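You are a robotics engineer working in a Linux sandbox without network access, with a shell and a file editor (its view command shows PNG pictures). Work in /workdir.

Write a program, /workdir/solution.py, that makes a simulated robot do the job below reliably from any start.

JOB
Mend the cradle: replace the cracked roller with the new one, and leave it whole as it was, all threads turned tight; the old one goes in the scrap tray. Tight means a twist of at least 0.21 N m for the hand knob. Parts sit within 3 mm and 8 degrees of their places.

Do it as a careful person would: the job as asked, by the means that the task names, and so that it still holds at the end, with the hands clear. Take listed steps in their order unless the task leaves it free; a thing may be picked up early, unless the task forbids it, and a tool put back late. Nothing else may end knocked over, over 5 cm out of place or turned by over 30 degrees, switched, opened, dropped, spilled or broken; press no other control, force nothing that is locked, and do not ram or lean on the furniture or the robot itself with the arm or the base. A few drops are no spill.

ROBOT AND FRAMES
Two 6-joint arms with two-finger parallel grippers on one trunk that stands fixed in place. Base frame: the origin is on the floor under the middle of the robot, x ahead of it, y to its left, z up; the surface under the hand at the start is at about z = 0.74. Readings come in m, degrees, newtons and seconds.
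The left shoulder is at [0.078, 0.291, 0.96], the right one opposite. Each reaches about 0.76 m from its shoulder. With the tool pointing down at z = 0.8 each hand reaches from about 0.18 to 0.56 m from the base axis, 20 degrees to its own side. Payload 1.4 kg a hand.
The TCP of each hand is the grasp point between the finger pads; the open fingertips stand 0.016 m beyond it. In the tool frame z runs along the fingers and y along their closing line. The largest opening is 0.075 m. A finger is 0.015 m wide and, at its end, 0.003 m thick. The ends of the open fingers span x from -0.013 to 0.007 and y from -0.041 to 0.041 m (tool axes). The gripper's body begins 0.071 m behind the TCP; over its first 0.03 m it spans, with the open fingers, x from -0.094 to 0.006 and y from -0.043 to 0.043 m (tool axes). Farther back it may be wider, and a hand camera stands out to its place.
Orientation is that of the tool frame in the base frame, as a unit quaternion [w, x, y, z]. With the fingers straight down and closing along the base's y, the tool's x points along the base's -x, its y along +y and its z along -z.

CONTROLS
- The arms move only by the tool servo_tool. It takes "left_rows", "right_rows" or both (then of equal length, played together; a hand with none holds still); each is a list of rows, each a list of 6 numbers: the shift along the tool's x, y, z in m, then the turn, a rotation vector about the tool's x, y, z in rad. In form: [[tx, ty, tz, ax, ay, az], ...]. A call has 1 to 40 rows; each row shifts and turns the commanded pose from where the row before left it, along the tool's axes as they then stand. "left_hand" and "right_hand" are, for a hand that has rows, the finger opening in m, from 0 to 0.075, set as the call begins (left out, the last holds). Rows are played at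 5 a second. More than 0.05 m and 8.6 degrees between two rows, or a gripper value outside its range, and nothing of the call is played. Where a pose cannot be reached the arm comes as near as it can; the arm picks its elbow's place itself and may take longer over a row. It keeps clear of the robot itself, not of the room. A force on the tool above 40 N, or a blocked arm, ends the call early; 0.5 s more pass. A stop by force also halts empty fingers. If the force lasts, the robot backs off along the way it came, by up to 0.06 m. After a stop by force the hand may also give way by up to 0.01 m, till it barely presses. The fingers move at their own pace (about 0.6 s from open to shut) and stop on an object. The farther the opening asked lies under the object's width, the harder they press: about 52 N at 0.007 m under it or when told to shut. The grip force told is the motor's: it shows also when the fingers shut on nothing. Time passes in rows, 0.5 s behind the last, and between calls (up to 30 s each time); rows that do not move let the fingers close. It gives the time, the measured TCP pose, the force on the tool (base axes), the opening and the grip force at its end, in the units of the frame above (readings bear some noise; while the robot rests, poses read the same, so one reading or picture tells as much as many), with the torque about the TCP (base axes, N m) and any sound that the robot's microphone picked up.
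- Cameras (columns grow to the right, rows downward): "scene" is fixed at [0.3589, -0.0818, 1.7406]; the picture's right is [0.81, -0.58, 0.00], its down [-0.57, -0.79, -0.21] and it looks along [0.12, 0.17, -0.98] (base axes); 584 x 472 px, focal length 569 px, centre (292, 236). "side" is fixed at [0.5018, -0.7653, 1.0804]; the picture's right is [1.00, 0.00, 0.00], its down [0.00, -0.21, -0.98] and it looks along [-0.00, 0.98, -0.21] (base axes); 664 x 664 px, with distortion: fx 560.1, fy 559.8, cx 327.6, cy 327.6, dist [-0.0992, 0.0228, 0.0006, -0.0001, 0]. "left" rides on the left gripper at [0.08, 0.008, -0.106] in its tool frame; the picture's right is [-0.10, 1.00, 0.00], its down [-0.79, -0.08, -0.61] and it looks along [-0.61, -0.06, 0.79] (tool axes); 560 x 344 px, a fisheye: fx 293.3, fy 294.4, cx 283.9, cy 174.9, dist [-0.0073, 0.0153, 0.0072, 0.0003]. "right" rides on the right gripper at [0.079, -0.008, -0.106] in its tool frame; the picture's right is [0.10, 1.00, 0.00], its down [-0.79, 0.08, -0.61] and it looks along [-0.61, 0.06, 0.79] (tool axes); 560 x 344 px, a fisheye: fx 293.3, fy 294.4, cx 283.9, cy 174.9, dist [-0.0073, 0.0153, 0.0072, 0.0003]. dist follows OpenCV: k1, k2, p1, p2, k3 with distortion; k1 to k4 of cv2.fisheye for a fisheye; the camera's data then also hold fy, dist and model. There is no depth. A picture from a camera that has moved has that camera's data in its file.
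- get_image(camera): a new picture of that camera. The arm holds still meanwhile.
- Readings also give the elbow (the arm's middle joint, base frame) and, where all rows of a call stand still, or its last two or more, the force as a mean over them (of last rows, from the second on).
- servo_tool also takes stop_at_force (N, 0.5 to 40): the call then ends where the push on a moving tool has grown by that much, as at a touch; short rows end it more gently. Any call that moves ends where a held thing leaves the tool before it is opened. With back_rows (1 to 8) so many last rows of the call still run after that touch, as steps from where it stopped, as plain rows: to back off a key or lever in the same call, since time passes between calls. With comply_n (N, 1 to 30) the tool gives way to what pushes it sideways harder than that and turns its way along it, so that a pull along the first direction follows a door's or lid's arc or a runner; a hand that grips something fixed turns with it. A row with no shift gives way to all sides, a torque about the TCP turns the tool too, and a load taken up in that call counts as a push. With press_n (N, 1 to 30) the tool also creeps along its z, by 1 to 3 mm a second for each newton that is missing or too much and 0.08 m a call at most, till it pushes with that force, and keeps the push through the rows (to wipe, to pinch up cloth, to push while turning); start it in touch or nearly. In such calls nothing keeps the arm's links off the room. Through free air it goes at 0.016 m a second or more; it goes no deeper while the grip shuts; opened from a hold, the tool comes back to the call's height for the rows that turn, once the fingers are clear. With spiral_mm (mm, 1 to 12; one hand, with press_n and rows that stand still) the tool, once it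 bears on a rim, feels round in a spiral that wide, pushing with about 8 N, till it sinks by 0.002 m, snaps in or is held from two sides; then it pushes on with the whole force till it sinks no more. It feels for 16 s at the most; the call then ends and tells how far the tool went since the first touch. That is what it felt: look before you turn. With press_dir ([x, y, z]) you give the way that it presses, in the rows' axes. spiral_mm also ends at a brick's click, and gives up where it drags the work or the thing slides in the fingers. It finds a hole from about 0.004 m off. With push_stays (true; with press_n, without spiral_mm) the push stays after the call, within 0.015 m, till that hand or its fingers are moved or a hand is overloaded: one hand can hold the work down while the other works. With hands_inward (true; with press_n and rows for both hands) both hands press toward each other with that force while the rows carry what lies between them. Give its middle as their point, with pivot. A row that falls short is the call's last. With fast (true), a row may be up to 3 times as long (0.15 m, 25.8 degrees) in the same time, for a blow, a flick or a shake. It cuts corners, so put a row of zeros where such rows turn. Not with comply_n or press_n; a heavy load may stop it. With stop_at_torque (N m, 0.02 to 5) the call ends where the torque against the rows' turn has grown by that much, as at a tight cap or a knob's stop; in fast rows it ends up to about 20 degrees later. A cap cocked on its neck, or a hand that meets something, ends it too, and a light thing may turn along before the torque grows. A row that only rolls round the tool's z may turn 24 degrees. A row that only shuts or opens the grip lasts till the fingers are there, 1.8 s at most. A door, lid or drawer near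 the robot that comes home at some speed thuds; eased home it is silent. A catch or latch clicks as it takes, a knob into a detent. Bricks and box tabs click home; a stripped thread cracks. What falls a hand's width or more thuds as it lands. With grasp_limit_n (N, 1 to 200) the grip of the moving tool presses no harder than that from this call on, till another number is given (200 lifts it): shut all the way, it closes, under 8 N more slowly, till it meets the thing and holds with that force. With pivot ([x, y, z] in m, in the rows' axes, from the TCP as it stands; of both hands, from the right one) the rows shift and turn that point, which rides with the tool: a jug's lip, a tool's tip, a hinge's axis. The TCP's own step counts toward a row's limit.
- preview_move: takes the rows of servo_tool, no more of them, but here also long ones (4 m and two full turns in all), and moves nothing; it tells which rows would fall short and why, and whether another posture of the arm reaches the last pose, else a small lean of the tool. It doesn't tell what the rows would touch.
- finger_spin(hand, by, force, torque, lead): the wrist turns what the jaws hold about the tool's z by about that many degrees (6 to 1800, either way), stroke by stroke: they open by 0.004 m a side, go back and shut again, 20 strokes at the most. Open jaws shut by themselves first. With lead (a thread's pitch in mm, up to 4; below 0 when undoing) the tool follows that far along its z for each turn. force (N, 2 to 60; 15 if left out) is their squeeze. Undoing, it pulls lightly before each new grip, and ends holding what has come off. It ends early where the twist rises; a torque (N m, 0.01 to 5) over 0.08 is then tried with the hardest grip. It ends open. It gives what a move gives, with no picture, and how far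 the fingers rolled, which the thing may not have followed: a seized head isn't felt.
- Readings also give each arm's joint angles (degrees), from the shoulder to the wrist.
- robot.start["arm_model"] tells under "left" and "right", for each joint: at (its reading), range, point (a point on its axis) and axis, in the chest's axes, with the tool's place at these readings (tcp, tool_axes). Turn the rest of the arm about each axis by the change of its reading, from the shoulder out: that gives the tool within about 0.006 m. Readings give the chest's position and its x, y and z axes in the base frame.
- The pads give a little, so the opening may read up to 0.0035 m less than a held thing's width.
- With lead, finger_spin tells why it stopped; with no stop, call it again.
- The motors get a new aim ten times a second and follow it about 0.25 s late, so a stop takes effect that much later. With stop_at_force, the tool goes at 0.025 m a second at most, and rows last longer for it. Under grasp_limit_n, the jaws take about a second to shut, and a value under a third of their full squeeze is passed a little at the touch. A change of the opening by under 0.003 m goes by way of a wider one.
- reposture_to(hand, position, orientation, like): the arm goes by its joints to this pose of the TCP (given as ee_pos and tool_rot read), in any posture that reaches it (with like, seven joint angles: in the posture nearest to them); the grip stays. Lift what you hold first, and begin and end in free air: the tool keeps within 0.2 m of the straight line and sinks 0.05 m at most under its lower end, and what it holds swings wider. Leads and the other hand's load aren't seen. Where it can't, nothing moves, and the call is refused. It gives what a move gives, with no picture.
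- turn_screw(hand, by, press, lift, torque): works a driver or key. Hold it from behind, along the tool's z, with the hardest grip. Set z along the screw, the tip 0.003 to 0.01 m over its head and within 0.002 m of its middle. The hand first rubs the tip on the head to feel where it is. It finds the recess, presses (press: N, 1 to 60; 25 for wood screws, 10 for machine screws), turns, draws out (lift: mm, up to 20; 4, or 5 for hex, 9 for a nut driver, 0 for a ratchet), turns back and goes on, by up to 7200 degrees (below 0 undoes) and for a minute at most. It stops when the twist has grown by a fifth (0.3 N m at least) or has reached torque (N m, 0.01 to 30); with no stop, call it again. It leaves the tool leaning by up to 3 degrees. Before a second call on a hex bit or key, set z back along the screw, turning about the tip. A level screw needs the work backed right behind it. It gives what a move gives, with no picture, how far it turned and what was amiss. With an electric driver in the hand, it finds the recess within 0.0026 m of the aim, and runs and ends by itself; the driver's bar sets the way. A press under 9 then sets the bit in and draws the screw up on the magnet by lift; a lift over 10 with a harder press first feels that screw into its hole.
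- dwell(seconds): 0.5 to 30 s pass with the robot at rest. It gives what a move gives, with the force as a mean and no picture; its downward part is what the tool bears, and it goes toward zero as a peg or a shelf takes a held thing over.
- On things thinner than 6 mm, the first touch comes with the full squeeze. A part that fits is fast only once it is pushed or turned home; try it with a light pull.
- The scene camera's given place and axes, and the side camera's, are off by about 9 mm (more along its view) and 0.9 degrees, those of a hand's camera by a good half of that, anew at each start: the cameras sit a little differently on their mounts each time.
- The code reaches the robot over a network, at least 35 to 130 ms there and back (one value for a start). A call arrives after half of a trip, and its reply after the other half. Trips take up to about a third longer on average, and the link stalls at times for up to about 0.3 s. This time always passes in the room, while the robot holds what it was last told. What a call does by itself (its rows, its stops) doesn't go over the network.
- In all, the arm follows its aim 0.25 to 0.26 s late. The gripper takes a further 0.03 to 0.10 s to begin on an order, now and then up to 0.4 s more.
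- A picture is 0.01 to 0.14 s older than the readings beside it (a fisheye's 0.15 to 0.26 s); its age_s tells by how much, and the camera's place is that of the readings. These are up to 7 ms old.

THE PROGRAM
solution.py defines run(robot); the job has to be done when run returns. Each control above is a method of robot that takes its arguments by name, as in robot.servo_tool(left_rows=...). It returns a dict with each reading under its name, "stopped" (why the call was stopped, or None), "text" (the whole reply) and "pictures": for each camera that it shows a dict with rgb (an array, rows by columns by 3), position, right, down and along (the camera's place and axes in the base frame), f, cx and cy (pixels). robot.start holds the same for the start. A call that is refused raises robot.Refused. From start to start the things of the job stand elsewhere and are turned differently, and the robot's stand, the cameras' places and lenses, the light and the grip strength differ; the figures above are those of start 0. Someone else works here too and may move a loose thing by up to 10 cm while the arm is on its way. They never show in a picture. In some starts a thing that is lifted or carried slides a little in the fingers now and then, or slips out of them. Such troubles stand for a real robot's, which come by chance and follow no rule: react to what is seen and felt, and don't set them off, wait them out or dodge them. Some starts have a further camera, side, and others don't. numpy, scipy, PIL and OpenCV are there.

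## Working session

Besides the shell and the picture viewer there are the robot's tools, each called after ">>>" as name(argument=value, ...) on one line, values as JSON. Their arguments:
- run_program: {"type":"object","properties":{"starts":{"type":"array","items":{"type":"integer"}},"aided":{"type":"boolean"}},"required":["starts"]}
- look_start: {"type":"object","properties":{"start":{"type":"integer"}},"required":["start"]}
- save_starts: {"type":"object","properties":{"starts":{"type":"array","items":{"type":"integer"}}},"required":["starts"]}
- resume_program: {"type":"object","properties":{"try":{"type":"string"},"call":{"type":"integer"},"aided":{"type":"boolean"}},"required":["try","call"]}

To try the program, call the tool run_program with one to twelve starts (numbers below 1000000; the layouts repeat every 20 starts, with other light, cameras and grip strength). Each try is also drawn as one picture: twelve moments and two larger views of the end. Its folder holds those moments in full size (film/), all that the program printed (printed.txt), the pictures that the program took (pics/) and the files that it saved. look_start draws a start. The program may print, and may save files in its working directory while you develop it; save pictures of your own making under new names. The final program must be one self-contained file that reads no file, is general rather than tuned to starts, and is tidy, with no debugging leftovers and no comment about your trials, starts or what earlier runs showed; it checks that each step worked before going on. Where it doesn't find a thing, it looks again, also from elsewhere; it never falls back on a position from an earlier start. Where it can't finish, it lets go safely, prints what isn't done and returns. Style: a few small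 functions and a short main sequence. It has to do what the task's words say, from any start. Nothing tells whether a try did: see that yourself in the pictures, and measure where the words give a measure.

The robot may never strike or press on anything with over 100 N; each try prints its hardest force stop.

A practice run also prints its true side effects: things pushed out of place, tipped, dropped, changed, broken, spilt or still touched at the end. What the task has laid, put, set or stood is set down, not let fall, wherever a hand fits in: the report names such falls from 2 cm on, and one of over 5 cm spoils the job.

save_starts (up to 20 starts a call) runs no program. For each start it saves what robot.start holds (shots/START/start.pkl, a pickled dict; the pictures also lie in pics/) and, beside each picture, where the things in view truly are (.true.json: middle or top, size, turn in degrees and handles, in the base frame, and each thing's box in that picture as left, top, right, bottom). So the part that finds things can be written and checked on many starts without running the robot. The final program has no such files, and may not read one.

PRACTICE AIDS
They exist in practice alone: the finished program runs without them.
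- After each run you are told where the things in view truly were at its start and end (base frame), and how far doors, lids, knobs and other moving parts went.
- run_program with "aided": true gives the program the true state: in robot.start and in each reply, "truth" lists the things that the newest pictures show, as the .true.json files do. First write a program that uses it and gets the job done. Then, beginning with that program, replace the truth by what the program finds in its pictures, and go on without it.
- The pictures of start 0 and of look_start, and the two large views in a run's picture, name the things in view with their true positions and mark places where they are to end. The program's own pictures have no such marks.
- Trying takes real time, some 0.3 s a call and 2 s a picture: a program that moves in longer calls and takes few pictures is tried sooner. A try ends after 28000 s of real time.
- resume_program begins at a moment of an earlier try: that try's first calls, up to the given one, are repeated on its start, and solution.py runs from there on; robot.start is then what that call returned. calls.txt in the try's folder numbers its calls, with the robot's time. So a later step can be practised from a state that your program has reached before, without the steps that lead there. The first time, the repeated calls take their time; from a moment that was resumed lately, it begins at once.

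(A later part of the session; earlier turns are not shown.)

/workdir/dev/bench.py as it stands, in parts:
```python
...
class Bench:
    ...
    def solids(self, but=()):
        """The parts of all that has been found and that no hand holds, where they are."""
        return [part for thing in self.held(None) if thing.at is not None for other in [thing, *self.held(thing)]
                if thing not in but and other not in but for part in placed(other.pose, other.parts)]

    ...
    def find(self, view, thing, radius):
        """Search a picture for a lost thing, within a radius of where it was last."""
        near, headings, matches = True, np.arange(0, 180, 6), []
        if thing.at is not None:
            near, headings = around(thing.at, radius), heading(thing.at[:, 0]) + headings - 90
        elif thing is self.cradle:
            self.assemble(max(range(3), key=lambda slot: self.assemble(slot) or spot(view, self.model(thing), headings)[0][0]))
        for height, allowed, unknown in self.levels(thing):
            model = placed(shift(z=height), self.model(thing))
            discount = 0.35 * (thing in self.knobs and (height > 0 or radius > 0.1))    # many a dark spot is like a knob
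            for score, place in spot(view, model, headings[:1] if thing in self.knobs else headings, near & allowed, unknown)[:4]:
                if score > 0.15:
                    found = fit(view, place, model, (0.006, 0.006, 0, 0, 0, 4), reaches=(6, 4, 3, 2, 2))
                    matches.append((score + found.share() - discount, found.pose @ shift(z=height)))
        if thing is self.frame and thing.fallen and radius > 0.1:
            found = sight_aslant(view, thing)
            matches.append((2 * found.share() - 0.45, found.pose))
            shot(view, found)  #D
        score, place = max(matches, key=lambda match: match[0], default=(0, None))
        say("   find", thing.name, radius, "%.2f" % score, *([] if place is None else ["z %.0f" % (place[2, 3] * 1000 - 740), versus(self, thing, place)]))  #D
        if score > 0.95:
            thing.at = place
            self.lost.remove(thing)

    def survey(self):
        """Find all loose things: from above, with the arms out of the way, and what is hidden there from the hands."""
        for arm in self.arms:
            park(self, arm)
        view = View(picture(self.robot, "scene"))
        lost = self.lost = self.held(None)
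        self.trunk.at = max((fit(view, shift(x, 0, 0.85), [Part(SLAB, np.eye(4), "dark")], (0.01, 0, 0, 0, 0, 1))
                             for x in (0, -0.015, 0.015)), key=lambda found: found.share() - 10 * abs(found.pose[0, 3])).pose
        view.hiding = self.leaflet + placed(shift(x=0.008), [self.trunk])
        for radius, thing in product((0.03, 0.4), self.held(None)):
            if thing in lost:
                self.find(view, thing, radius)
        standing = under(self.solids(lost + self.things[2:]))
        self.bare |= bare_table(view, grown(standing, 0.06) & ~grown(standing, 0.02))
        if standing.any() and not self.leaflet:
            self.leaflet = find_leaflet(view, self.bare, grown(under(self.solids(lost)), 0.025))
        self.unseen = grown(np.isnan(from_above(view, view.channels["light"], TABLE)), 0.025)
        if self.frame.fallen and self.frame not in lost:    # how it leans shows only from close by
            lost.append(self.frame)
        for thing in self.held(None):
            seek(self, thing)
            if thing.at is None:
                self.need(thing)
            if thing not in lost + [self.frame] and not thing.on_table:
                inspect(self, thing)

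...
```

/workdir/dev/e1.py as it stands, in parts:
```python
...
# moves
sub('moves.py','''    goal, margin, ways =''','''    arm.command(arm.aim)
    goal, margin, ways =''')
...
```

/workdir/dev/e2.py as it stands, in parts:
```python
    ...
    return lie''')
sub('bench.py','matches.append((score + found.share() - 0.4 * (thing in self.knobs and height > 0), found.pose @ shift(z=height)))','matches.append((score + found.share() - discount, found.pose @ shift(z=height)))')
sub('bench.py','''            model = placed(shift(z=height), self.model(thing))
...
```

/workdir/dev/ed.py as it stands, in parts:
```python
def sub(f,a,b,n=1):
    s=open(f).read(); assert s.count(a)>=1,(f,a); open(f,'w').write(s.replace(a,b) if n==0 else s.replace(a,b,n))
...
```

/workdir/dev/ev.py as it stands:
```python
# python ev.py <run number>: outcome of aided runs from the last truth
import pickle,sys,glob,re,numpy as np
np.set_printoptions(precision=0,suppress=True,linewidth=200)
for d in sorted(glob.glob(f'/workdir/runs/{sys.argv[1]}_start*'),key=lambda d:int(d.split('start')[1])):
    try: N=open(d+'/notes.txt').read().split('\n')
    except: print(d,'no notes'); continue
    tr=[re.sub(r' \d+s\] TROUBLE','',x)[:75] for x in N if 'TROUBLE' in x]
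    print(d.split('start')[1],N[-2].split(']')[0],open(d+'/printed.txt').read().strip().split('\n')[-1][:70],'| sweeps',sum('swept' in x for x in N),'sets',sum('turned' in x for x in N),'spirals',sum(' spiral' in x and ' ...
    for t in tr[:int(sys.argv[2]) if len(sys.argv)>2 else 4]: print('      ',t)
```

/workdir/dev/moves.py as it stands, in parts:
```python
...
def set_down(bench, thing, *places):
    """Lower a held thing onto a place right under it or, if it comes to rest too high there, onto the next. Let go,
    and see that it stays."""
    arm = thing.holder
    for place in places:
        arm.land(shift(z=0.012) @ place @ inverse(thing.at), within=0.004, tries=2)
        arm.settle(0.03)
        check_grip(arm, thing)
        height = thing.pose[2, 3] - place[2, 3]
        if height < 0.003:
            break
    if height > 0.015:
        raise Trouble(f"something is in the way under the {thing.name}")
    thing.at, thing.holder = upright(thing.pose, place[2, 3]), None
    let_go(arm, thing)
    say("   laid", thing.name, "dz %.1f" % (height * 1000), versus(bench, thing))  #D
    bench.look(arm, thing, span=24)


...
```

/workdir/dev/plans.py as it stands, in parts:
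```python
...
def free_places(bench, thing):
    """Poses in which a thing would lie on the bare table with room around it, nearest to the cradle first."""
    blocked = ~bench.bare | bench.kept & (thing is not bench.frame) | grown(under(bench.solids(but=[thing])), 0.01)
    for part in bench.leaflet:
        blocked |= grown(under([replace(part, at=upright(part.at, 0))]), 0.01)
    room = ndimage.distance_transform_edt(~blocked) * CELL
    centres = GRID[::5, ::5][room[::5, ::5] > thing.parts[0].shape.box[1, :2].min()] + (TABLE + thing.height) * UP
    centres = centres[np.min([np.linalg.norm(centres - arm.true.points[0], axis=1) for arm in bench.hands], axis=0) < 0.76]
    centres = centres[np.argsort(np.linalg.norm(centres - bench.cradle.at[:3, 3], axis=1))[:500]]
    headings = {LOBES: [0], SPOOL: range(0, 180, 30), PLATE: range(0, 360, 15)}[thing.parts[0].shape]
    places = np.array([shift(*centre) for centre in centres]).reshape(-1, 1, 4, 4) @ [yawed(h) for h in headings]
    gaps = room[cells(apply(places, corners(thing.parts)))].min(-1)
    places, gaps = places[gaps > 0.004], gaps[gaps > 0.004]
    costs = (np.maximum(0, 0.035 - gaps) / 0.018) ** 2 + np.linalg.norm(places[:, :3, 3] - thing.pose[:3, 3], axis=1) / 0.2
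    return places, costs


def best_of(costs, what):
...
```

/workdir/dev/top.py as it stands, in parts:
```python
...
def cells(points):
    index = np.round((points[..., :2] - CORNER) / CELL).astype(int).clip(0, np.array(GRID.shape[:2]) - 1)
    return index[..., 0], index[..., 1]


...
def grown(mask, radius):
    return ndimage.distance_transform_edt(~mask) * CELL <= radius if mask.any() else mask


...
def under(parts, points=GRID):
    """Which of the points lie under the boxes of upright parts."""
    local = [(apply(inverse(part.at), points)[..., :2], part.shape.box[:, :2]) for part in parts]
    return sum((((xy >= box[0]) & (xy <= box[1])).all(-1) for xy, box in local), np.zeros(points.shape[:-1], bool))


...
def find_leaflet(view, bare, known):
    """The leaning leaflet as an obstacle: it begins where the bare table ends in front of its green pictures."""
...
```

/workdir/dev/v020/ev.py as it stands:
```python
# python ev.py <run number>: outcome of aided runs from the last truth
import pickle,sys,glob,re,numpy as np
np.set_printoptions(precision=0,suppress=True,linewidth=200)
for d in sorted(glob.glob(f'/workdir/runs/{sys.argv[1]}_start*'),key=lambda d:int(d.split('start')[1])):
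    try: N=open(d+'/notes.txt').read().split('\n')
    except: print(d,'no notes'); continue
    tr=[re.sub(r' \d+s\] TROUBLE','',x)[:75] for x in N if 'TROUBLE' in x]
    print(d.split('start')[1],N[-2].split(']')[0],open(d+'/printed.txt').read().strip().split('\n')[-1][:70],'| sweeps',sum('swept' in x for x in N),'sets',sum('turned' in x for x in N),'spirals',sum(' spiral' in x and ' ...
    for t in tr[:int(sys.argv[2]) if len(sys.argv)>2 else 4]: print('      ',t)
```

```bash
cd /workdir/dev && mkdir -p v027 && cp *.py v027/ && cat ed.py && python - <<'E'
from ed import *
sub('moves.py', "if height > 0.015:", "if height > 0.025:")
sub('bench.py', """            self.leaflet = find_leaflet(view, self.bare, grown(under(self.solids(lost)), 0.025))
""", """            self.leaflet = find_leaflet(view, self.bare, grown(under(self.solids(lost)), 0.025))
            view.hiding += self.leaflet
""")
sub('bench.py', """            discount = 0.35 * (thing in self.knobs and (height > 0 or radius > 0.1))    # many a dark spot is like a knob
""", """            discount = (thing in self.knobs) * (0.35 if height > 0 or radius > 0.1 else -0.12)  # many a dark spot is like a knob
""")
sub('plans.py', """    return places, costs

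""", """    return places, costs + bench.unseen[cells(places[:, :3, 3])]

""")
E
./mk.sh; cat dry.py; cat alld.sh; ls pk | tr '\n' ' '
```

```text
def sub(f,a,b,n=1):
    s=open(f).read(); assert s.count(a)>=1,(f,a); open(f,'w').write(s.replace(a,b) if n==0 else s.replace(a,b,n))
def cut(f,a,b,new):
    s=open(f).read(); i=s.index(a); j=s.index(b,i+1) if b else len(s); open(f,'w').write(s[:i]+new+s[j:])
# planner dry run: real scene picture, kinematic arms, no hand looks
import sys,time,os
exec(open('/workdir/dev/fake.py').read().split("if __name__")[0])
def grid(ims,cols,name='/workdir/v/a.png'):
    while len(ims)%cols: ims.append(ims[0]*0)
    cv2.imwrite(name,np.vstack([np.hstack(ims[i:i+cols]) for i in range(0,len(ims),cols)]))
_sv=Bench.survey
Bench.survey=lambda b:_sv(b) if b.cradle.at is None else None
Bench.look=lambda *a,**k:None
calibrate=lambda b,a:True
check_grip=lambda *a:None
Arm.settle=lambda s,d:s.follow(s.line(shift(z=-.012)@s.pose))
Arm.land=lambda s,T,*a,**k:s.follow(s.line(T))
Arm.pull=lambda a,h=0:bool(sys._getframe(1).f_code.co_name=='unscrew')
tighten=lambda b,k:None
def insert(b,t,turn,*a):
    hover(b,t,turn,0); t.holder.land(b.seat(t)@turn@inverse(t.at))
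def attempt(b,step,*a):
    global B; B=b; say('STEP',step.__name__); step(b,*a)
    for t in b.held(None):
        cv2.polylines(IM(),[np.array(cells(apply(t.at,corners(t.parts[:1])[:5]))).T[:,::-1].astype(np.int32)],True,(0,0,255),1)
    return True
def IM():
    global im
    if im is None:
        v=View(F.start['pictures']['scene']); im=np.nan_to_num(v.sample(F.start['pictures']['scene']['rgb'].astype(np.float32),apply(inverse(v.pose),GRID+TABLE*UP)))[...,::-1].astype(np.uint8).copy()
        im[B.bare]=im[B.bare]*[1,1,.6]
        for p in B.leaflet: cv2.polylines(im,[np.array(cells(apply(p.at,[[-.24,0,0],[.24,0,0],[.24,.3,0],[-.24,.3,0]]))).T[:,::-1].astype(np.int32)],True,(255,0,0),1)
    return im
os.makedirs(f'/tmp/dry{os.getpid()}',exist_ok=True); os.chdir(f'/tmp/dry{os.getpid()}'); ims=[]
for i in map(int,sys.argv[2:]):
    F=Fake(i); im=None
    t=time.time(); run(F); N=open('notes.txt').read().split('\n')
    if sys.argv[1]=='v': print('\n'.join(N))
    else: print(i,'%.0fs'%(time.time()-t),*[x for x in N if 'Trouble' in x or 'Error' in x][-1:],' '.join(x.split('] ')[1].strip().replace('plan ','').replace('the ','').replace('strokes','S').replace('hand knob','K').replace('keeper frame','F').replace('to its place','').replace('roller','R')+';' for x in N if any(k in x for k in(' plan ','strokes ','direct')) and '] ' in x))
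    ims.append(cv2.putText(IM()[::-1,::-1][20:260,60:420].copy(),str(i),(3,14),0,.5,(0,0,255),1))
grid(ims,5 if len(ims)>12 else 4,os.environ.get('OUT','/workdir/v/a.png'))
#!/bin/bash
# dry-run all collected starts, two at a time
cd /workdir/dev; A=$(ls pk | sed 's/.pkl//' | sort -n)
export OMP_NUM_THREADS=1 OPENBLAS_NUM_THREADS=1
OUT=/workdir/v/d1.png python dry.py s $(echo "$A" | awk 'NR%2') > /tmp/d1.txt 2>&1 &
OUT=/workdir/v/d2.png python dry.py s $(echo "$A" | awk '!(NR%2)') > /tmp/d2.txt 2>&1; wait
cat /tmp/d1.txt /tmp/d2.txt | grep -E '^[0-9]+ [0-9]+s' | sort -n > /tmp/d.txt
python - <<'P'
import re
o=[]
for l in open('/tmp/d.txt'):
    n=int(l.split()[0])
    if 'Trouble' in l or 'Error' in l: print(n,'FAIL',l.split('s ',1)[1][:60].strip(),'|',l.strip()[-50:])
    else:
        c=[(float(m.group(2)),m.group(1).strip()) for m in re.finditer(r'([A-Za-z][A-Za-z ]+?) (\d+\.\d);',l) if not m.group(1).strip().startswith(('S ','direct'))]
        o.append((n%20,n,max(c)))
print('; '.join(f'{n}: {c[0]} {c[1]}' for _,n,c in sorted(o) if c[0]>4))
P
0.pkl 10.pkl 11.pkl 13.pkl 15.pkl 16.pkl 18.pkl 19.pkl 2.pkl 20.pkl 200.pkl 201.pkl 202.pkl 203.pkl 204.pkl 205.pkl 206.pkl 207.pkl 208.pkl 209.pkl 21.pkl 210.pkl 211.pkl 212.pkl 213.pkl 214.pkl 215.pkl 216.pkl 217.pkl 218.pkl 219.pkl 22.pkl 222.pkl 23.pkl 238.pkl 242.pkl 25.pkl 26.pkl 262.pkl 27.pkl 28.pkl 29.pkl 3.pkl 30.pkl 31.pkl 32.pkl 34.pkl 37.pkl 38.pkl 4.pkl 43.pkl 46.pkl 5.pkl 6.pkl 8.pkl 9.pkl 
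```

```bash
cd /workdir/dev && sed -i 's/^tighten=lambda b,k:None/tighten=lambda b,k:None\noutlook=lambda *a:None/' dry.py && (nohup ./alld.sh > /tmp/alld.txt 2>&1 &)
```

```text
(no output)
```

>>> run_program(starts=[102,114,100,115,116,103,105,109,112,117,106,118], aided=true)

```text
start 102: the program ran to its end; ended at 2024 s after 1081 calls; force stops 0; side effects: none; picture: runs/028_start102/film.png
truly, at the start (base frame, m): roller cradle middle [0.443, -0.042, 0.775], turned -1.0 degrees; roller middle [0.387, -0.041, 0.782], turned -1.0 degrees; roller middle [0.742, -0.207, 0.767], turned -145.0 degrees; roller middle [0.499, -0.043, 0.782], turned -1.0 degrees; keeper frame middle [0.443, -0.042, 0.807], turned -1.0 degrees; hand knob middle [0.341, -0.04, 0.806], turned -1.0 degrees; hand knob middle [0.545, -0.044, 0.806], turned -1.0 degrees; cracked roller middle [0.443, -0.042, 0.782], turned -1.0 degrees; turn scrap top [0.301, 0.195, 0.744], turned -51.0 degrees; scrap tray middle [0.301, 0.195, 0.757], turned -51.0 degrees; roller leaflet middle [0.674, 0.199, 0.873], turned -34.0 degrees; spares tray middle [0.711, -0.287, 0.746], turned -60.0 degrees
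truly, at the end (base frame, m): roller cradle middle [0.443, -0.042, 0.775], turned -1.0 degrees; roller middle [0.388, -0.041, 0.782], turned -1.0 degrees; roller middle [0.443, -0.043, 0.782], turned -1.0 degrees; roller middle [0.5, -0.043, 0.782], turned -1.0 degrees; keeper frame middle [0.443, -0.042, 0.807], turned -1.0 degrees; hand knob middle [0.341, -0.04, 0.806], turned -116.0 degrees; hand knob middle [0.545, -0.044, 0.806], turned 31.0 degrees; cracked roller middle [0.289, 0.192, 0.768], turned -50.0 degrees; turn scrap top [0.301, 0.195, 0.744], turned -51.0 degrees
The cradle is mended.

start 114: the program ran to its end; ended at 1796 s after 1069 calls; force stops 0; side effects: none; picture: runs/028_start114/film.png
truly, at the start (base frame, m): roller cradle middle [0.346, -0.278, 0.775], turned -35.0 degrees; roller middle [0.3, -0.246, 0.782], turned -35.0 degrees; roller middle [0.492, -0.592, 0.764], turned -160.0 degrees; roller middle [0.392, -0.311, 0.782], turned -35.0 degrees; keeper frame middle [0.346, -0.278, 0.807], turned -35.0 degrees; hand knob middle [0.263, -0.22, 0.806], turned -35.0 degrees; hand knob middle [0.43, -0.337, 0.806], turned -35.0 degrees; cracked roller middle [0.346, -0.278, 0.782], turned -35.0 degrees; turn scrap top [0.331, -0.029, 0.744], turned -73.0 degrees; scrap tray middle [0.331, -0.029, 0.757], turned -73.0 degrees; spares tray middle [0.341, -0.68, 0.746], turned -89.0 degrees; roller leaflet middle [0.67, -0.442, 0.873], turned -90.0 degrees
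truly, at the end (base frame, m): roller cradle middle [0.347, -0.278, 0.775], turned -35.0 degrees; roller middle [0.301, -0.246, 0.782], turned -35.0 degrees; roller middle [0.347, -0.279, 0.782], turned -35.0 degrees; roller middle [0.393, -0.311, 0.782], turned -35.0 degrees; keeper frame middle [0.347, -0.278, 0.807], turned -35.0 degrees; hand knob middle [0.263, -0.219, 0.806], turned -74.0 degrees; hand knob middle [0.43, -0.337, 0.806], turned 25.0 degrees; cracked roller middle [0.333, -0.028, 0.768], turned -74.0 degrees; turn scrap top [0.331, -0.029, 0.744], turned -73.0 degrees; spares tray middle [0.341, -0.68, 0.746], turned -89.0 degrees
Trouble: the fingers are not on the keeper frame
Trouble: the fingers are not on the keeper frame
The cradle is mended.

start 100: the program ran to its end; ended at 245 s after 129 calls; force stops 0; side effects: none; picture: runs/028_start100/film.png
truly, at the start (base frame, m): roller cradle middle [0.475, 0.062, 0.775], turned -28.0 degrees; roller middle [0.426, 0.088, 0.782], turned -28.0 degrees; roller middle [0.745, -0.065, 0.764], turned -24.0 degrees; roller middle [0.524, 0.035, 0.782], turned -28.0 degrees; keeper frame middle [0.475, 0.062, 0.807], turned -28.0 degrees; hand knob middle [0.385, 0.11, 0.806], turned -28.0 degrees; hand knob middle [0.565, 0.013, 0.806], turned -28.0 degrees; cracked roller middle [0.475, 0.062, 0.782], turned -28.0 degrees; turn scrap top [0.322, 0.246, 0.744], turned -60.0 degrees; scrap tray middle [0.322, 0.246, 0.757], turned -60.0 degrees
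truly, at the end (base frame, m): roller cradle middle [0.475, 0.062, 0.775], turned -28.0 degrees; roller middle [0.426, 0.088, 0.782], turned -28.0 degrees; roller middle [0.813, -0.126, 0.764], turned 122.0 degrees; roller middle [0.524, 0.035, 0.782], turned -28.0 degrees; keeper frame middle [0.475, 0.062, 0.807], turned -28.0 degrees; hand knob middle [0.385, 0.11, 0.806], turned -28.0 degrees; hand knob middle [0.565, 0.013, 0.806], turned -28.0 degrees; cracked roller middle [0.475, 0.062, 0.782], turned -28.0 degrees; turn scrap top [0.322, 0.246, 0.744], turned -60.0 degrees; scrap tray middle [0.322, 0.246, 0.757], turned -60.0 degrees
Trouble: the fingers are not on the new roller
Trouble: the right arm stopped in row 11 (right hand): the held thing left the tool; the commanded pose is now the measured one
Trouble: no hand can reach the new roller
Trouble: no hand can reach the new roller
Trouble: no hand can reach the new roller
Not done: lay the new roller ready; unscrew the first knob; unscrew the second knob; lift the frame off; lay the cracked roller in the scrap tray; put the new roller in; put the frame back; set the second knob on; set the first knob on; tighten the first knob; tighten the second knob; look the work over

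start 115: the program ran to its end; ended at 1817 s after 1062 calls; force stops 0; side effects: none; picture: runs/028_start115/film.png
truly, at the start (base frame, m): roller cradle middle [0.438, -0.057, 0.775], turned -60.0 degrees; roller middle [0.41, -0.008, 0.782], turned -60.0 degrees; roller middle [0.56, -0.209, 0.767], turned -65.0 degrees; roller middle [0.466, -0.106, 0.782], turned -60.0 degrees; keeper frame middle [0.438, -0.057, 0.807], turned -60.0 degrees; hand knob middle [0.388, 0.032, 0.806], turned -60.0 degrees; hand knob middle [0.488, -0.146, 0.806], turned -60.0 degrees; cracked roller middle [0.438, -0.057, 0.782], turned -60.0 degrees; turn scrap top [0.331, 0.179, 0.744], turned -31.0 degrees; scrap tray middle [0.331, 0.179, 0.757], turned -31.0 degrees; spares tray middle [0.636, -0.158, 0.746], turned -52.0 degrees; roller leaflet middle [0.642, 0.236, 0.873], turned -39.0 degrees
truly, at the end (base frame, m): roller cradle middle [0.438, -0.057, 0.775], turned -60.0 degrees; roller middle [0.411, -0.009, 0.782], turned -60.0 degrees; roller middle [0.438, -0.058, 0.782], turned -60.0 degrees; roller middle [0.466, -0.106, 0.782], turned -60.0 degrees; keeper frame middle [0.439, -0.058, 0.807], turned -60.0 degrees; hand knob middle [0.388, 0.032, 0.806], turned -159.0 degrees; hand knob middle [0.489, -0.146, 0.806], turned -144.0 degrees; cracked roller middle [0.333, 0.179, 0.768], turned -31.0 degrees; turn scrap top [0.331, 0.179, 0.744], turned -31.0 degrees
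Trouble: the left arm stopped in row 2 (left hand): the held thing left the tool; the commanded pose is now the measured one
Trouble: the right arm stopped in row 9 (right hand): the held thing left the tool; the commanded pose is now the measured one
Trouble: the right arm stopped in row 13 (right hand): the held thing left the tool; the commanded pose is now the measured one
The cradle is mended.

start 116: the program ran to its end; ended at 1427 s after 891 calls; force stops 0; side effects: none; picture: runs/028_start116/film.png
truly, at the start (base frame, m): roller cradle middle [0.433, -0.389, 0.775], turned -145.0 degrees; roller middle [0.479, -0.357, 0.782], turned -145.0 degrees; roller middle [0.486, -0.611, 0.764], turned -82.0 degrees; roller middle [0.387, -0.421, 0.782], turned -145.0 degrees; keeper frame middle [0.433, -0.389, 0.807], turned -145.0 degrees; hand knob middle [0.517, -0.331, 0.806], turned -145.0 degrees; hand knob middle [0.349, -0.447, 0.806], turned -145.0 degrees; cracked roller middle [0.433, -0.389, 0.782], turned -145.0 degrees; turn scrap top [0.43, -0.109, 0.744], turned -111.0 degrees; scrap tray middle [0.43, -0.109, 0.757], turned -111.0 degrees
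truly, at the end (base frame, m): roller cradle middle [0.433, -0.389, 0.775], turned -145.0 degrees; roller middle [0.479, -0.357, 0.782], turned -145.0 degrees; roller middle [0.434, -0.388, 0.782], turned -145.0 degrees; roller middle [0.387, -0.421, 0.782], turned -145.0 degrees; keeper frame middle [0.433, -0.389, 0.807], turned -146.0 degrees; hand knob middle [0.517, -0.331, 0.806], turned -73.0 degrees; hand knob middle [0.349, -0.446, 0.806], turned -106.0 degrees; cracked roller middle [0.433, -0.11, 0.768], turned -111.0 degrees; turn scrap top [0.43, -0.109, 0.744], turned -111.0 degrees
The cradle is mended.

start 103: the program ran to its end; ended at 2376 s after 1375 calls; force stops 0; side effects: none; picture: runs/028_start103/film.png
truly, at the start (base frame, m): roller cradle middle [0.498, 0.052, 0.775], turned -7.0 degrees; roller middle [0.442, 0.06, 0.782], turned -7.0 degrees; roller middle [0.755, -0.112, 0.767], turned 85.0 degrees; roller middle [0.553, 0.045, 0.782], turned -7.0 degrees; keeper frame middle [0.498, 0.052, 0.807], turned -7.0 degrees; hand knob middle [0.396, 0.065, 0.806], turned -7.0 degrees; hand knob middle [0.599, 0.039, 0.806], turned -7.0 degrees; cracked roller middle [0.498, 0.052, 0.782], turned -7.0 degrees; turn scrap top [0.23, 0.396, 0.744], turned -67.0 degrees; scrap tray middle [0.23, 0.396, 0.757], turned -67.0 degrees; spares tray middle [0.677, -0.128, 0.746], turned -30.0 degrees
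truly, at the end (base frame, m): roller cradle middle [0.498, 0.052, 0.775], turned -7.0 degrees; roller middle [0.441, 0.059, 0.782], turned -7.0 degrees; roller middle [0.498, 0.052, 0.782], turned -7.0 degrees; roller middle [0.552, 0.045, 0.782], turned -7.0 degrees; keeper frame middle [0.498, 0.052, 0.807], turned -7.0 degrees; hand knob middle [0.396, 0.065, 0.806], turned 56.0 degrees; hand knob middle [0.599, 0.039, 0.806], turned -7.0 degrees; cracked roller middle [0.274, 0.413, 0.768], turned -68.0 degrees; turn scrap top [0.257, 0.409, 0.744], turned -68.0 degrees; scrap tray middle [0.257, 0.409, 0.757], turned -68.0 degrees
The cradle is mended.

start 105: the program ran to its end; ended at 1730 s after 1009 calls; force stops 0; side effects: none; picture: runs/028_start105/film.png
truly, at the start (base frame, m): roller cradle middle [0.49, 0.133, 0.775], turned -72.0 degrees; roller middle [0.472, 0.186, 0.782], turned -72.0 degrees; roller middle [0.748, -0.184, 0.767], turned 99.0 degrees; roller middle [0.507, 0.079, 0.782], turned -72.0 degrees; keeper frame middle [0.49, 0.133, 0.807], turned -72.0 degrees; hand knob middle [0.458, 0.23, 0.806], turned -72.0 degrees; hand knob middle [0.521, 0.036, 0.806], turned -72.0 degrees; cracked roller middle [0.49, 0.133, 0.782], turned -72.0 degrees; turn scrap top [0.283, 0.277, 0.744], turned -17.0 degrees; scrap tray middle [0.283, 0.277, 0.757], turned -17.0 degrees; roller leaflet middle [0.71, 0.303, 0.873], turned -37.0 degrees
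truly, at the end (base frame, m): roller cradle middle [0.49, 0.132, 0.775], turned -72.0 degrees; roller middle [0.472, 0.187, 0.782], turned -72.0 degrees; roller middle [0.49, 0.132, 0.782], turned -72.0 degrees; roller middle [0.507, 0.08, 0.782], turned -72.0 degrees; keeper frame middle [0.49, 0.133, 0.807], turned -72.0 degrees; hand knob middle [0.459, 0.23, 0.806], turned -8.0 degrees; hand knob middle [0.521, 0.035, 0.806], turned -153.0 degrees; cracked roller middle [0.285, 0.279, 0.768], turned -17.0 degrees; turn scrap top [0.283, 0.277, 0.744], turned -17.0 degrees; scrap tray middle [0.283, 0.277, 0.757], turned -17.0 degrees
The cradle is mended.

start 109: the program ran to its end; ended at 1768 s after 1048 calls; force stops 0; side effects: none; picture: runs/028_start109/film.png
truly, at the start (base frame, m): roller cradle middle [0.504, 0.057, 0.775], turned -23.0 degrees; roller middle [0.453, 0.08, 0.782], turned -23.0 degrees; roller middle [0.746, -0.235, 0.767], turned -168.0 degrees; roller middle [0.556, 0.035, 0.782], turned -23.0 degrees; keeper frame middle [0.504, 0.057, 0.807], turned -23.0 degrees; hand knob middle [0.411, 0.098, 0.806], turned -23.0 degrees; hand knob middle [0.598, 0.017, 0.806], turned -23.0 degrees; cracked roller middle [0.504, 0.057, 0.782], turned -23.0 degrees; turn scrap top [0.269, 0.165, 0.744], turned -51.0 degrees; scrap tray middle [0.269, 0.165, 0.757], turned -51.0 degrees; roller leaflet middle [0.659, 0.301, 0.873], turned -40.0 degrees
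truly, at the end (base frame, m): roller cradle middle [0.504, 0.057, 0.775], turned -24.0 degrees; roller middle [0.452, 0.08, 0.782], turned -24.0 degrees; roller middle [0.565, -0.175, 0.764], turned 150.0 degrees; roller middle [0.555, 0.035, 0.782], turned -24.0 degrees; keeper frame middle [0.401, 0.58, 0.755], turned 45.0 degrees; hand knob middle [0.302, 0.024, 0.748], turned 148.0 degrees; hand knob middle [0.504, -0.116, 0.748], turned -52.0 degrees; cracked roller middle [0.278, 0.173, 0.768], turned -51.0 degrees; turn scrap top [0.269, 0.165, 0.744], turned -51.0 degrees
Trouble: something is in the way of the right hand
Trouble: something is in the way of the right hand
Trouble: something is in the way of the right hand
Trouble: something is in the way of the right hand
Trouble: something is in the way of the right hand
Not done: put the new roller in; put the frame back; set the second knob on; set the first knob on; tighten the first knob; tighten the second knob; look the work over

start 112: the program ran to its end; ended at 2369 s after 1392 calls; force stops 0; side effects: none; picture: runs/028_start112/film.png
truly, at the start (base frame, m): roller cradle middle [0.493, 0.039, 0.775], turned -9.0 degrees; roller middle [0.438, 0.048, 0.782], turned -9.0 degrees; roller middle [0.785, -0.208, 0.767], turned -130.0 degrees; roller middle [0.549, 0.031, 0.782], turned -9.0 degrees; keeper frame middle [0.493, 0.039, 0.807], turned -9.0 degrees; hand knob middle [0.392, 0.055, 0.806], turned -9.0 degrees; hand knob middle [0.594, 0.024, 0.806], turned -9.0 degrees; cracked roller middle [0.493, 0.039, 0.782], turned -9.0 degrees; turn scrap top [0.257, 0.178, 0.744], turned -55.0 degrees; scrap tray middle [0.257, 0.178, 0.757], turned -55.0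 degrees
truly, at the end (base frame, m): roller cradle middle [0.494, 0.039, 0.775], turned -9.0 degrees; roller middle [0.438, 0.048, 0.782], turned -9.0 degrees; roller middle [0.494, 0.04, 0.782], turned -9.0 degrees; roller middle [0.548, 0.031, 0.782], turned -9.0 degrees; keeper frame middle [0.494, 0.038, 0.807], turned -9.0 degrees; hand knob middle [0.393, 0.055, 0.806], turned 36.0 degrees; hand knob middle [0.594, 0.024, 0.806], turned -60.0 degrees; cracked roller middle [0.269, 0.169, 0.768], turned -55.0 degrees; turn scrap top [0.258, 0.178, 0.744], turned -55.0 degrees; scrap tray middle [0.258, 0.178, 0.757], turned -55.0 degrees
Trouble: something is in the way of the right hand
The cradle is mended.

start 117: the program ran to its end; ended at 2430 s after 1274 calls; force stops 0; side effects: none; picture: runs/028_start117/film.png
truly, at the start (base frame, m): roller cradle middle [0.491, -0.075, 0.775], turned -39.0 degrees; roller middle [0.448, -0.039, 0.782], turned -39.0 degrees; roller middle [0.611, -0.22, 0.764], turned -51.0 degrees; roller middle [0.534, -0.111, 0.782], turned -39.0 degrees; keeper frame middle [0.491, -0.075, 0.807], turned -39.0 degrees; hand knob middle [0.412, -0.01, 0.806], turned -39.0 degrees; hand knob middle [0.57, -0.14, 0.806], turned -39.0 degrees; cracked roller middle [0.491, -0.075, 0.782], turned -39.0 degrees; turn scrap top [0.193, 0.196, 0.744], turned -74.0 degrees; scrap tray middle [0.193, 0.196, 0.757], turned -74.0 degrees; spares tray middle [0.693, -0.252, 0.746], turned -57.0 degrees; roller leaflet middle [0.664, 0.197, 0.873], turned -44.0 degrees
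truly, at the end (base frame, m): roller cradle middle [0.492, -0.075, 0.775], turned -39.0 degrees; roller middle [0.448, -0.041, 0.782], turned -39.0 degrees; roller middle [0.493, -0.075, 0.782], turned -40.0 degrees; roller middle [0.534, -0.11, 0.782], turned -39.0 degrees; keeper frame middle [0.492, -0.074, 0.807], turned -39.0 degrees; hand knob middle [0.413, -0.01, 0.806], turned 39.0 degrees; hand knob middle [0.57, -0.14, 0.806], turned -115.0 degrees; cracked roller middle [0.242, 0.212, 0.768], turned -73.0 degrees; turn scrap top [0.225, 0.206, 0.744], turned -74.0 degrees; scrap tray middle [0.225, 0.206, 0.757], turned -74.0 degrees
Trouble: the keeper frame does not go into its place
The cradle is mended.

start 106: the program ran to its end; ended at 2090 s after 1130 calls; force stops 0; side effects: none; picture: runs/028_start106/film.png
truly, at the start (base frame, m): roller cradle middle [0.428, -0.221, 0.775], turned -72.0 degrees; roller middle [0.41, -0.167, 0.782], turned -72.0 degrees; roller middle [0.329, -0.447, 0.764], turned 102.0 degrees; roller middle [0.445, -0.274, 0.782], turned -72.0 degrees; keeper frame middle [0.428, -0.221, 0.807], turned -72.0 degrees; hand knob middle [0.396, -0.124, 0.806], turned -72.0 degrees; hand knob middle [0.459, -0.318, 0.806], turned -72.0 degrees; cracked roller middle [0.428, -0.221, 0.782], turned -72.0 degrees; turn scrap top [0.307, 0.029, 0.744], turned -112.0 degrees; scrap tray middle [0.307, 0.029, 0.757], turned -112.0 degrees; spares tray middle [0.376, -0.648, 0.746], turned -103.0 degrees; roller leaflet middle [0.683, -0.301, 0.873], turned -87.0 degrees
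truly, at the end (base frame, m): roller cradle middle [0.427, -0.22, 0.775], turned -72.0 degrees; roller middle [0.41, -0.166, 0.782], turned -72.0 degrees; roller middle [0.428, -0.219, 0.782], turned 108.0 degrees; roller middle [0.444, -0.273, 0.782], turned -72.0 degrees; keeper frame middle [0.319, -0.473, 0.755], turned -16.0 degrees; hand knob middle [0.259, -0.119, 0.748], turned -97.0 degrees; hand knob middle [0.498, -0.433, 0.748], turned 83.0 degrees; cracked roller middle [0.308, 0.025, 0.768], turned -112.0 degrees; turn scrap top [0.307, 0.029, 0.744], turned -112.0 degrees; spares tray middle [0.376, -0.648, 0.746], turned -103.0 degrees
Trouble: the keeper frame does not go into its place
Trouble: the keeper frame does not go into its place
Trouble: the keeper frame does not go into its place
Trouble: the fingers are not on the keeper frame
Trouble: the keeper frame does not go into its place
Not done: put the frame back; set the second knob on; set the first knob on; tighten the first knob; tighten the second knob; look the work over

start 118: the program ran to its end; ended at 1808 s after 1086 calls; force stops 0; side effects: none; picture: runs/028_start118/film.png
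truly, at the start (base frame, m): roller cradle middle [0.504, 0.064, 0.775], turned -98.0 degrees; roller middle [0.512, 0.119, 0.782], turned -98.0 degrees; roller middle [0.617, -0.163, 0.764], turned 60.0 degrees; roller middle [0.495, 0.008, 0.782], turned -98.0 degrees; keeper frame middle [0.504, 0.064, 0.807], turned -98.0 degrees; hand knob middle [0.518, 0.165, 0.806], turned -98.0 degrees; hand knob middle [0.489, -0.037, 0.806], turned -98.0 degrees; cracked roller middle [0.504, 0.064, 0.782], turned -98.0 degrees; turn scrap top [0.322, 0.226, 0.744], turned -20.0 degrees; scrap tray middle [0.322, 0.226, 0.757], turned -20.0 degrees
truly, at the end (base frame, m): roller cradle middle [0.504, 0.064, 0.775], turned -98.0 degrees; roller middle [0.512, 0.119, 0.782], turned -98.0 degrees; roller middle [0.503, 0.064, 0.782], turned 82.0 degrees; roller middle [0.496, 0.008, 0.782], turned -98.0 degrees; keeper frame middle [0.505, 0.064, 0.807], turned -98.0 degrees; hand knob middle [0.519, 0.165, 0.806], turned 164.0 degrees; hand knob middle [0.489, -0.037, 0.806], turned 151.0 degrees; cracked roller middle [0.321, 0.228, 0.768], turned -20.0 degrees; turn scrap top [0.322, 0.226, 0.744], turned -20.0 degrees
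The cradle is mended.
```

```bash
cat /tmp/alld.txt; cd /workdir/dev; cat nn.sh; python ev.py 028 | cut -c1-400
```

```text
2 FAIL Trouble: no hand can put the keeper frame aside | 4s Trouble: no hand can put the keeper frame aside
9 FAIL Trouble: no hand can put the keeper frame aside | 4s Trouble: no hand can put the keeper frame aside
16 FAIL Trouble: no hand can put the keeper frame aside | 5s Trouble: no hand can put the keeper frame aside
21 FAIL Trouble: no hand can put the keeper frame aside | 9s Trouble: no hand can put the keeper frame aside
22 FAIL Trouble: no hand can put the keeper frame aside | 5s Trouble: no hand can put the keeper frame aside
29 FAIL Trouble: no hand can put the keeper frame aside | 9s Trouble: no hand can put the keeper frame aside
37 FAIL Trouble: no hand can put the keeper frame aside reach scrap | n put the keeper frame aside reach scrap tray 0.0;
202 FAIL Trouble: no hand can put the keeper frame aside | 5s Trouble: no hand can put the keeper frame aside
209 FAIL Trouble: no hand can put the keeper frame aside | 5s Trouble: no hand can put the keeper frame aside
211 FAIL Trouble: no hand can put the keeper frame aside | 5s Trouble: no hand can put the keeper frame aside
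215 FAIL Trouble: no hand can put the keeper frame aside | 5s Trouble: no hand can put the keeper frame aside
216 FAIL Trouble: no hand can put the keeper frame aside | 5s Trouble: no hand can put the keeper frame aside
222 FAIL Trouble: no hand can put the keeper frame aside | 5s Trouble: no hand can put the keeper frame aside
242 FAIL Trouble: no hand can put the keeper frame aside | 5s Trouble: no hand can put the keeper frame aside
262 FAIL Trouble: no hand can put the keeper frame aside | 5s Trouble: no hand can put the keeper frame aside
0: 5.5 bring new R nearer; 20: 6.2 carry new R; 200: 5.2 bring new R nearer; 3: 5.6 turn K; 23: 4.8 turn K; 43: 4.8 turn K; 203: 7.3 turn K; 5: 5.2 bring new R nearer; 25: 5.8 carry new R; 205: 5.8 bring new R nearer; 206: 4.3 s put F aside; 8: 4.5 turn K; 28: 4.8 turn K; 208: 4.8 turn K; 11: 7.2 turn K; 31: 5.5 turn K; 32: 6.0 turn K; 212: 7.7 turn K; 13: 5.9 turn K; 213: 4.8 turn K; 34: 4.4 s put F aside; 15: 5.0 put F aside; 217: 6.3 carry cracked R; 19: 4.2 s put F aside; 219: 4.8 s put F aside
#!/bin/bash
# nn.sh run/start from to [pattern to drop]
awk -F'[][ ]' -v a=$2 -v b=$3 '($2>=a && $2<=b)' /workdir/runs/${1/\//_start}/notes.txt | grep -v -E "${4:-land|sink|travel| cal |stroke |STOP|arrived|risen}" | sed -e 's/ [0-9]*s\] */] /' -e 's/  */ /g' | cut -c1-${5:-150}
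100 [129 237s Not done: lay the new roller ready; unscrew the first knob; unscrew th | sweeps 0 sets 0 spirals 0 hovers 0
       [85 the fingers are not on the new roller
       [119 the right arm stopped in row 11 (right hand): the held thing left the 
       [127 no hand can reach the new roller
       [128 no hand can reach the new roller
102 [1081 2024s The cradle is mended. | sweeps 0 sets 2 spirals 1 hovers 5
103 [1375 2376s The cradle is mended. | sweeps 0 sets 2 spirals 1 hovers 4
105 [1009 1730s The cradle is mended. | sweeps 0 sets 2 spirals 0 hovers 4
106 [1128 2084s Not done: put the frame back; set the second knob on; set the first kn | sweeps 0 sets 0 spirals 16 hovers 17
       [603 the keeper frame does not go into its place
       [777 the keeper frame does not go into its place
       [939 the keeper frame does not go into its place
       [979 the fingers are not on the keeper frame
109 [1046 1761s Not done: put the new roller in; put the frame back; set the second kn | sweeps 0 sets 0 spirals 3 hovers 3
       [694 something is in the way of the right hand
       [782 something is in the way of the right hand
       [897 something is in the way of the right hand
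       [962 something is in the way of the right hand
112 [1392 2369s The cradle is mended. | sweeps 0 sets 2 spirals 1 hovers 5
       [731 something is in the way of the right hand
114 [1069 1795s The cradle is mended. | sweeps 0 sets 2 spirals 0 hovers 6
       [525 the fingers are not on the keeper frame
       [609 the fingers are not on the keeper frame
115 [1062 1817s The cradle is mended. | sweeps 0 sets 2 spirals 0 hovers 4
       [423 the left arm stopped in row 2 (left hand): the held thing left the too
       [528 the right arm stopped in row 9 (right hand): the held thing left the t
       [557 the right arm stopped in row 13 (right hand): the held thing left the 
116 [891 1427s The cradle is mended. | sweeps 0 sets 2 spirals 1 hovers 4
117 [1274 2430s The cradle is mended. | sweeps 0 sets 2 spirals 7 hovers 10
       [709 the keeper frame does not go into its place
118 [1086 1808s The cradle is mended. | sweeps 0 sets 7 spirals 0 hovers 9
```

```bash
cd /workdir/dev; grep -n "STEP\|TROUBLE" ../runs/028_start109/notes.txt | cut -c1-150; grep -n "STEP\|TROUBLE" ../runs/028_start106/notes.txt | cut -c1-150
```

```text
1:[0 0s] STEP get_ready
36:[73 124s] STEP draw_tray_out
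37:[73 124s] STEP keep_room
47:[110 188s] STEP lay_out
49:[110 188s] STEP unscrew
145:[430 767s] STEP unscrew
194:[588 1018s] STEP clear_away
215:[621 1073s] STEP scrap_old_roller
238:[654 1131s] STEP put_back
273:[694 1208s] TROUBLE something is in the way of the right hand
274:[694 1208s] STEP put_back
341:[782 1348s] TROUBLE something is in the way of the right hand
342:[782 1348s] STEP put_back
441:[897 1527s] TROUBLE something is in the way of the right hand
442:[897 1527s] STEP put_back
494:[962 1633s] TROUBLE something is in the way of the right hand
495:[962 1633s] STEP put_back
544:[1027 1736s] TROUBLE something is in the way of the right hand
1:[0 0s] STEP get_ready
36:[75 125s] STEP draw_tray_out
37:[75 125s] STEP keep_room
39:[75 125s] STEP lay_out
41:[75 125s] STEP unscrew
89:[231 374s] STEP unscrew
133:[364 588s] STEP clear_away
155:[400 648s] STEP scrap_old_roller
178:[432 698s] STEP put_back
209:[475 755s] STEP put_back
315:[603 1030s] TROUBLE the keeper frame does not go into its place
316:[603 1030s] STEP put_back
451:[777 1399s] TROUBLE the keeper frame does not go into its place
452:[777 1399s] STEP put_back
582:[939 1720s] TROUBLE the keeper frame does not go into its place
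583:[939 1720s] STEP put_back
611:[979 1779s] TROUBLE the fingers are not on the keeper frame
612:[979 1779s] STEP put_back
723:[1107 2057s] TROUBLE the keeper frame does not go into its place
```

```bash
cd /workdir/dev; ./nn.sh 028/109 654 790 "zzz" 170
```

```text
[654] look cracked roller 0.57 93 [-1.3 1.6 -0.01 -0.09 0.11 -0.11]
[654] STEP put_back
[654] plan carry the new roller to its place 5.3
[654] take new roller right [-6.58 4.29 7.3 ] tool z [ 0.67 -0.31 -0.67] | truth-me [-2. 11.] yaw 2 foot 0.734 tilt 14
[655] travel left [841.75 0. 30. ] [ 98.2 516.66 1020. ]
[658] sync0 [ 0.5 2.8 0.1 -0.57 -0.87 -1.05]
[658] travel right [811.21 0. 30. ] [ 700.67 -223.76 811.21]
[663] look new roller 0.93 89 [-6.98 3.62 0.75 3.21 0.56 0.83]
[664] land [-3.76 -0.9 -6.36 -0.18 0.94 -0.11] q3 60
[665] land [ 2.23 -1.13 1.53 0.08 -0.57 0.01] q3 60
[668] look new roller 0.84 98 [ 0.52 0.36 0.36 0.01 -0.01 0.13]
[669] land [-0.39 -0.37 0.38 0.13 -0.02 -0.33] q3 49
[670] width 0.0298 | truth-me [4. 7.] yaw 0 foot 0.734 tilt 14
[671] risen [-12.7 -1.87 -25.63 -0.57 3.81 -0.05]
[672] land [ -9.45 -0.42 -18.3 -0.63 2.94 0.39] q3 49
[673] land [ -5.81 -1.55 -13.51 -0.32 1.9 -0.03] q3 48
[674] land [ 0.39 -0.11 2.93 0.05 -0.17 0.26] q3 48
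[677] hand new roller 0.97 58 [ 0.12 -0. 0.05 0.18 0.04 0.09]
[677] lifted | truth-me [4. 7.] yaw 1 foot 0.770 tilt 14
[677] plan put the new roller there 0.9
[678] travel right [905.79 0. 30. ] [500.05 50.06 852.55]
[680] arrived [-2.07 8.24 -0.49 0.88 -0.48 0.76]
[682] hand new roller 0.83 58 [ 0.07 0.01 -0.33 0.09 0.01 0.06]
[682] look cradle 0.97 352 [ 1.51 3.81 1.51 0.86 -0.56 0.05]
[683] land [ 2.4 2.68 2.04 0.48 -0.77 -0.51] q3 50
[684] land [ 0.9 -0.66 0.55 0.2 0.01 -0.17] q3 50
[686] hand new roller 0.86 58 [-0.01 0.03 -0.02 -0.02 0.03 0.01]
[686] look cradle 0.95 370 [-0.6 -1.49 -0.36 -0.15 0.26 -0.08]
[687] land [-1.56 -2.27 -3.35 -0.37 0.46 -0.12] q3 52
[688] land [ 2.27 1.85 3.17 0.46 -0.4 -0.07] q3 51
[689] land [-0.67 0.38 -2.93 0.08 0.07 0.06] q3 52
[691] hand new roller 0.95 58 [ 0.04 -0.03 0.09 0.11 -0.04 0.03]
[691] look cradle 0.84 435 [ 0.1 -0.04 0.18 -0. -0.02 -0.08]
[692] land [ 2.18 5.01 11.71 1.08 -0.81 0.31] q3 53
[693] land [ 2.72 5.27 10.76 1.45 -0.71 0.55] q3 53
[694] land [ 3.2 7.05 10.22 1.55 -1.1 0.42] q3 54
[694] TROUBLE something is in the way of the right hand
[694] STEP put_back
[696] plan put the new roller aside 2.2
[697] travel right [887.61 0. 30. ] [ 576.29 -182.16 803.61]
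[699] arrived [ 1.62 -4.08 1.85 0.08 -0.12 -0.16]
[702] land [ 0.55 0.19 3.71 -0.24 -0.2 0.16] q3 78
[708] sink [3.75 4.34 4.89 3.41 0.42 0.29]
[711] laid new roller dz -1.4 | truth-me [-5. 9.] yaw 1 foot 0.740 tilt 91
[714] look new roller 0.97 100 [-6.89 3.86 -0.37 -0.48 0.28 -0.1 ]
[715] travel right [840.08 0. 28.21] [ 98.2 -516.66 1020. ]
[718] find cradle 0.03 1.81 z -0 | truth-me [0. 4.] yaw -0 foot 0.740 tilt 0
[718] find scrap tray 0.03 1.36 z -0 
[718] find cracked roller 0.03 1.80 z 24 | truth-me [ 2. -0.] yaw 0 foot 0.739 tilt 11
[718] find new roller 0.03 1.88 z 24 | truth-me [0. 7.] yaw 1 foot 0.740 tilt 91
[718] find keeper frame 0.03 0.00
[718] find hand knob 0.03 1.96 z 0 | truth-me [1. 6.] yaw 68 foot 0.740 tilt 0
[718] find hand knob 0.03 1.98 z 0 | truth-me [2. 3.] yaw -2 foot 0.740 tilt 0
[718] find keeper frame 0.4 0.00
[719] sync0 [-0.2 3.5 5.4 1.66 -0.56 -0.16]
[719] travel left [940. 0. 30.] [361.74 549.85 940. ]
[724] find keeper frame 0.4 1.04 z 0 | truth-me [3. 1.] yaw 1 foot 0.740 tilt 0
[724] plan carry the new roller to its place 2.2
[724] take new roller right [-0. 4.29 4.83] tool z [ 0.21 0.36 -0.91] | truth-me [0. 7.] yaw 1 foot 0.740 tilt 91
[725] travel left [944.57 0. 30. ] [ 98.2 516.66 1020. ]
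[728] travel right [834.71 0. 30. ] [ 561.84 -201.47 822.71]
[732] look new roller 1.00 90 [-2.16 0.5 -1.04 -0.55 0.32 0.07]
[733] land [ 0.32 -0.57 0.25 -0.07 -0.02 0.02] q3 65
[737] look new roller 0.97 99 [-0.74 1.11 0.05 0.09 -0.05 0.13]
[738] land [ 0.65 0.07 -0.7 -0.02 -0.34 0.1 ] q3 64
[739] width 0.0303 | truth-me [4. 5.] yaw 0 foot 0.739 tilt 91
[740] risen [ -9.94 -2.43 -12.85 -0.62 2.46 -0.02]
[741] land [-5.57 -1.76 -9.03 -0.59 1.48 -0.14] q3 62
[742] land [-3.91 -1.82 -3.81 -0.25 0.92 0. ] q3 62
[743] land [ 0.87 0.82 1.28 0.23 -0.02 0.09] q3 61
[745] hand new roller 0.93 58 [ 0.03 0.13 0.41 0.06 -0.02 0.08]
[745] lifted | truth-me [3. 5.] yaw 7 foot 0.775 tilt 91
[745] plan put the new roller there 1.3
[746] travel right [874.34 0. 30. ] [502.3 49.31 847.01]
[748] arrived [-8.11 8.82 -2.21 -0.18 0.2 0.96]
[750] hand new roller 0.71 58 [ 0.17 -0. -0.49 0.15 0.31 0.08]
[750] look cradle 0.95 370 [-0.31 2.79 0.75 0.29 -0.64 -0.04]
[751] land [-2.92 -1.74 -9.84 -0.7 0.73 0.01] q3 43
[752] land [ 1.05 1.29 5.99 0.54 -0.33 -0.1 ] q3 42
[753] land [-1.08 -0.77 -1.31 -0.2 0.18 0.08] q3 43
[756] hand new roller 0.88 59 [-0.05 -0. 0.22 0.03 -0.23 0.02]
[756] look cradle 0.94 416 [-0.04 -0.72 -0.02 -0.01 0.09 -0.13]
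[757] land [ 1.2 0.32 3.05 0.25 -0.12 -0.04] q3 43
[759] hand new roller 0.95 59 [-0.04 -0. 0.09 0.05 -0.11 0.03]
[759] look cradle 0.93 416 [ 0.1 0.23 -0.09 0.04 0.03 -0.02]
[760] land [ 0.74 0.72 0.73 0.12 -0.12 0.07] q3 46
[761] land [ 0.24 0.29 0.58 0.06 -0.04 -0.12] q3 46
[761] above [ 0.25 0.29 19.59 0.06 -0.04 -0.12] true [-0.5 -1.3 18.5] yaw 17 tilt 92
[765] sink [3.03 3.13 0.86 0.27]
[768] hand new roller 0.90 41 [-0.17 -0.02 -0. -0.01 -0.59 -0.01]
[768] look cradle 0.85 457 [-0.86 0.35 -1.04 -0.13 0.15 0.13]
[768] down [13.66 12.51] true [-0.5 -1.3 11.5] yaw 33 tilt 91
[769] STOP stopped in row 3 (right hand): it sank and bears again, or is held from two sides; the commanded pose is now the measured one
[769] spiral stopped in row 3 (right hand): it sank and bears again, or is held from two sides; the commanded pose is now the measured one ["right joints allow a turn abo
[773] hand new roller 0.75 32 [ 0.32 0.03 -0.14 -0.08 -4.38 -0.04]
[773] look cradle 0.84 442 [-0.21 0.2 0.71 0.07 -0.04 0.05]
[773] down [12.14 1.73] true [-0.9 -0.4 5.5] yaw 67 tilt 92
[775] travel right [873.67 0. 30. ] [500.8 52.28 847.07]
[777] arrived [-2. 1.91 -2.93 1.54 -1.74 0.41]
[779] hand new roller 0.78 55 [ 0.12 -0.03 -0.2 0.07 -0.08 0.03]
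[779] look cradle 0.96 379 [ 1.47 -0.02 0.06 -0.06 -0.31 -0.03]
[780] land [ -1.87 -0.78 -10.05 0.56 -0.77 -0.06] q3 27
[781] land [ -5.15 -3.9 -10.68 -0.2 0.19 -0.06] q3 26
[782] land [-10.2 -8.95 -16.27 -1.45 1.5 -0.09] q3 27
[782] TROUBLE something is in the way of the right hand
[782] STEP put_back
[784] plan put the new roller aside 1.9
[785] travel right [869.64 0. 30. ] [ 558.34 -183.08 797.64]
[787] arrived [ 1.68 -7.78 -3.48 0.25 -0.03 -0.48]
[789] land [ 2.73 -0.25 3.12 0.19 -0.68 0.01] q3 63
```

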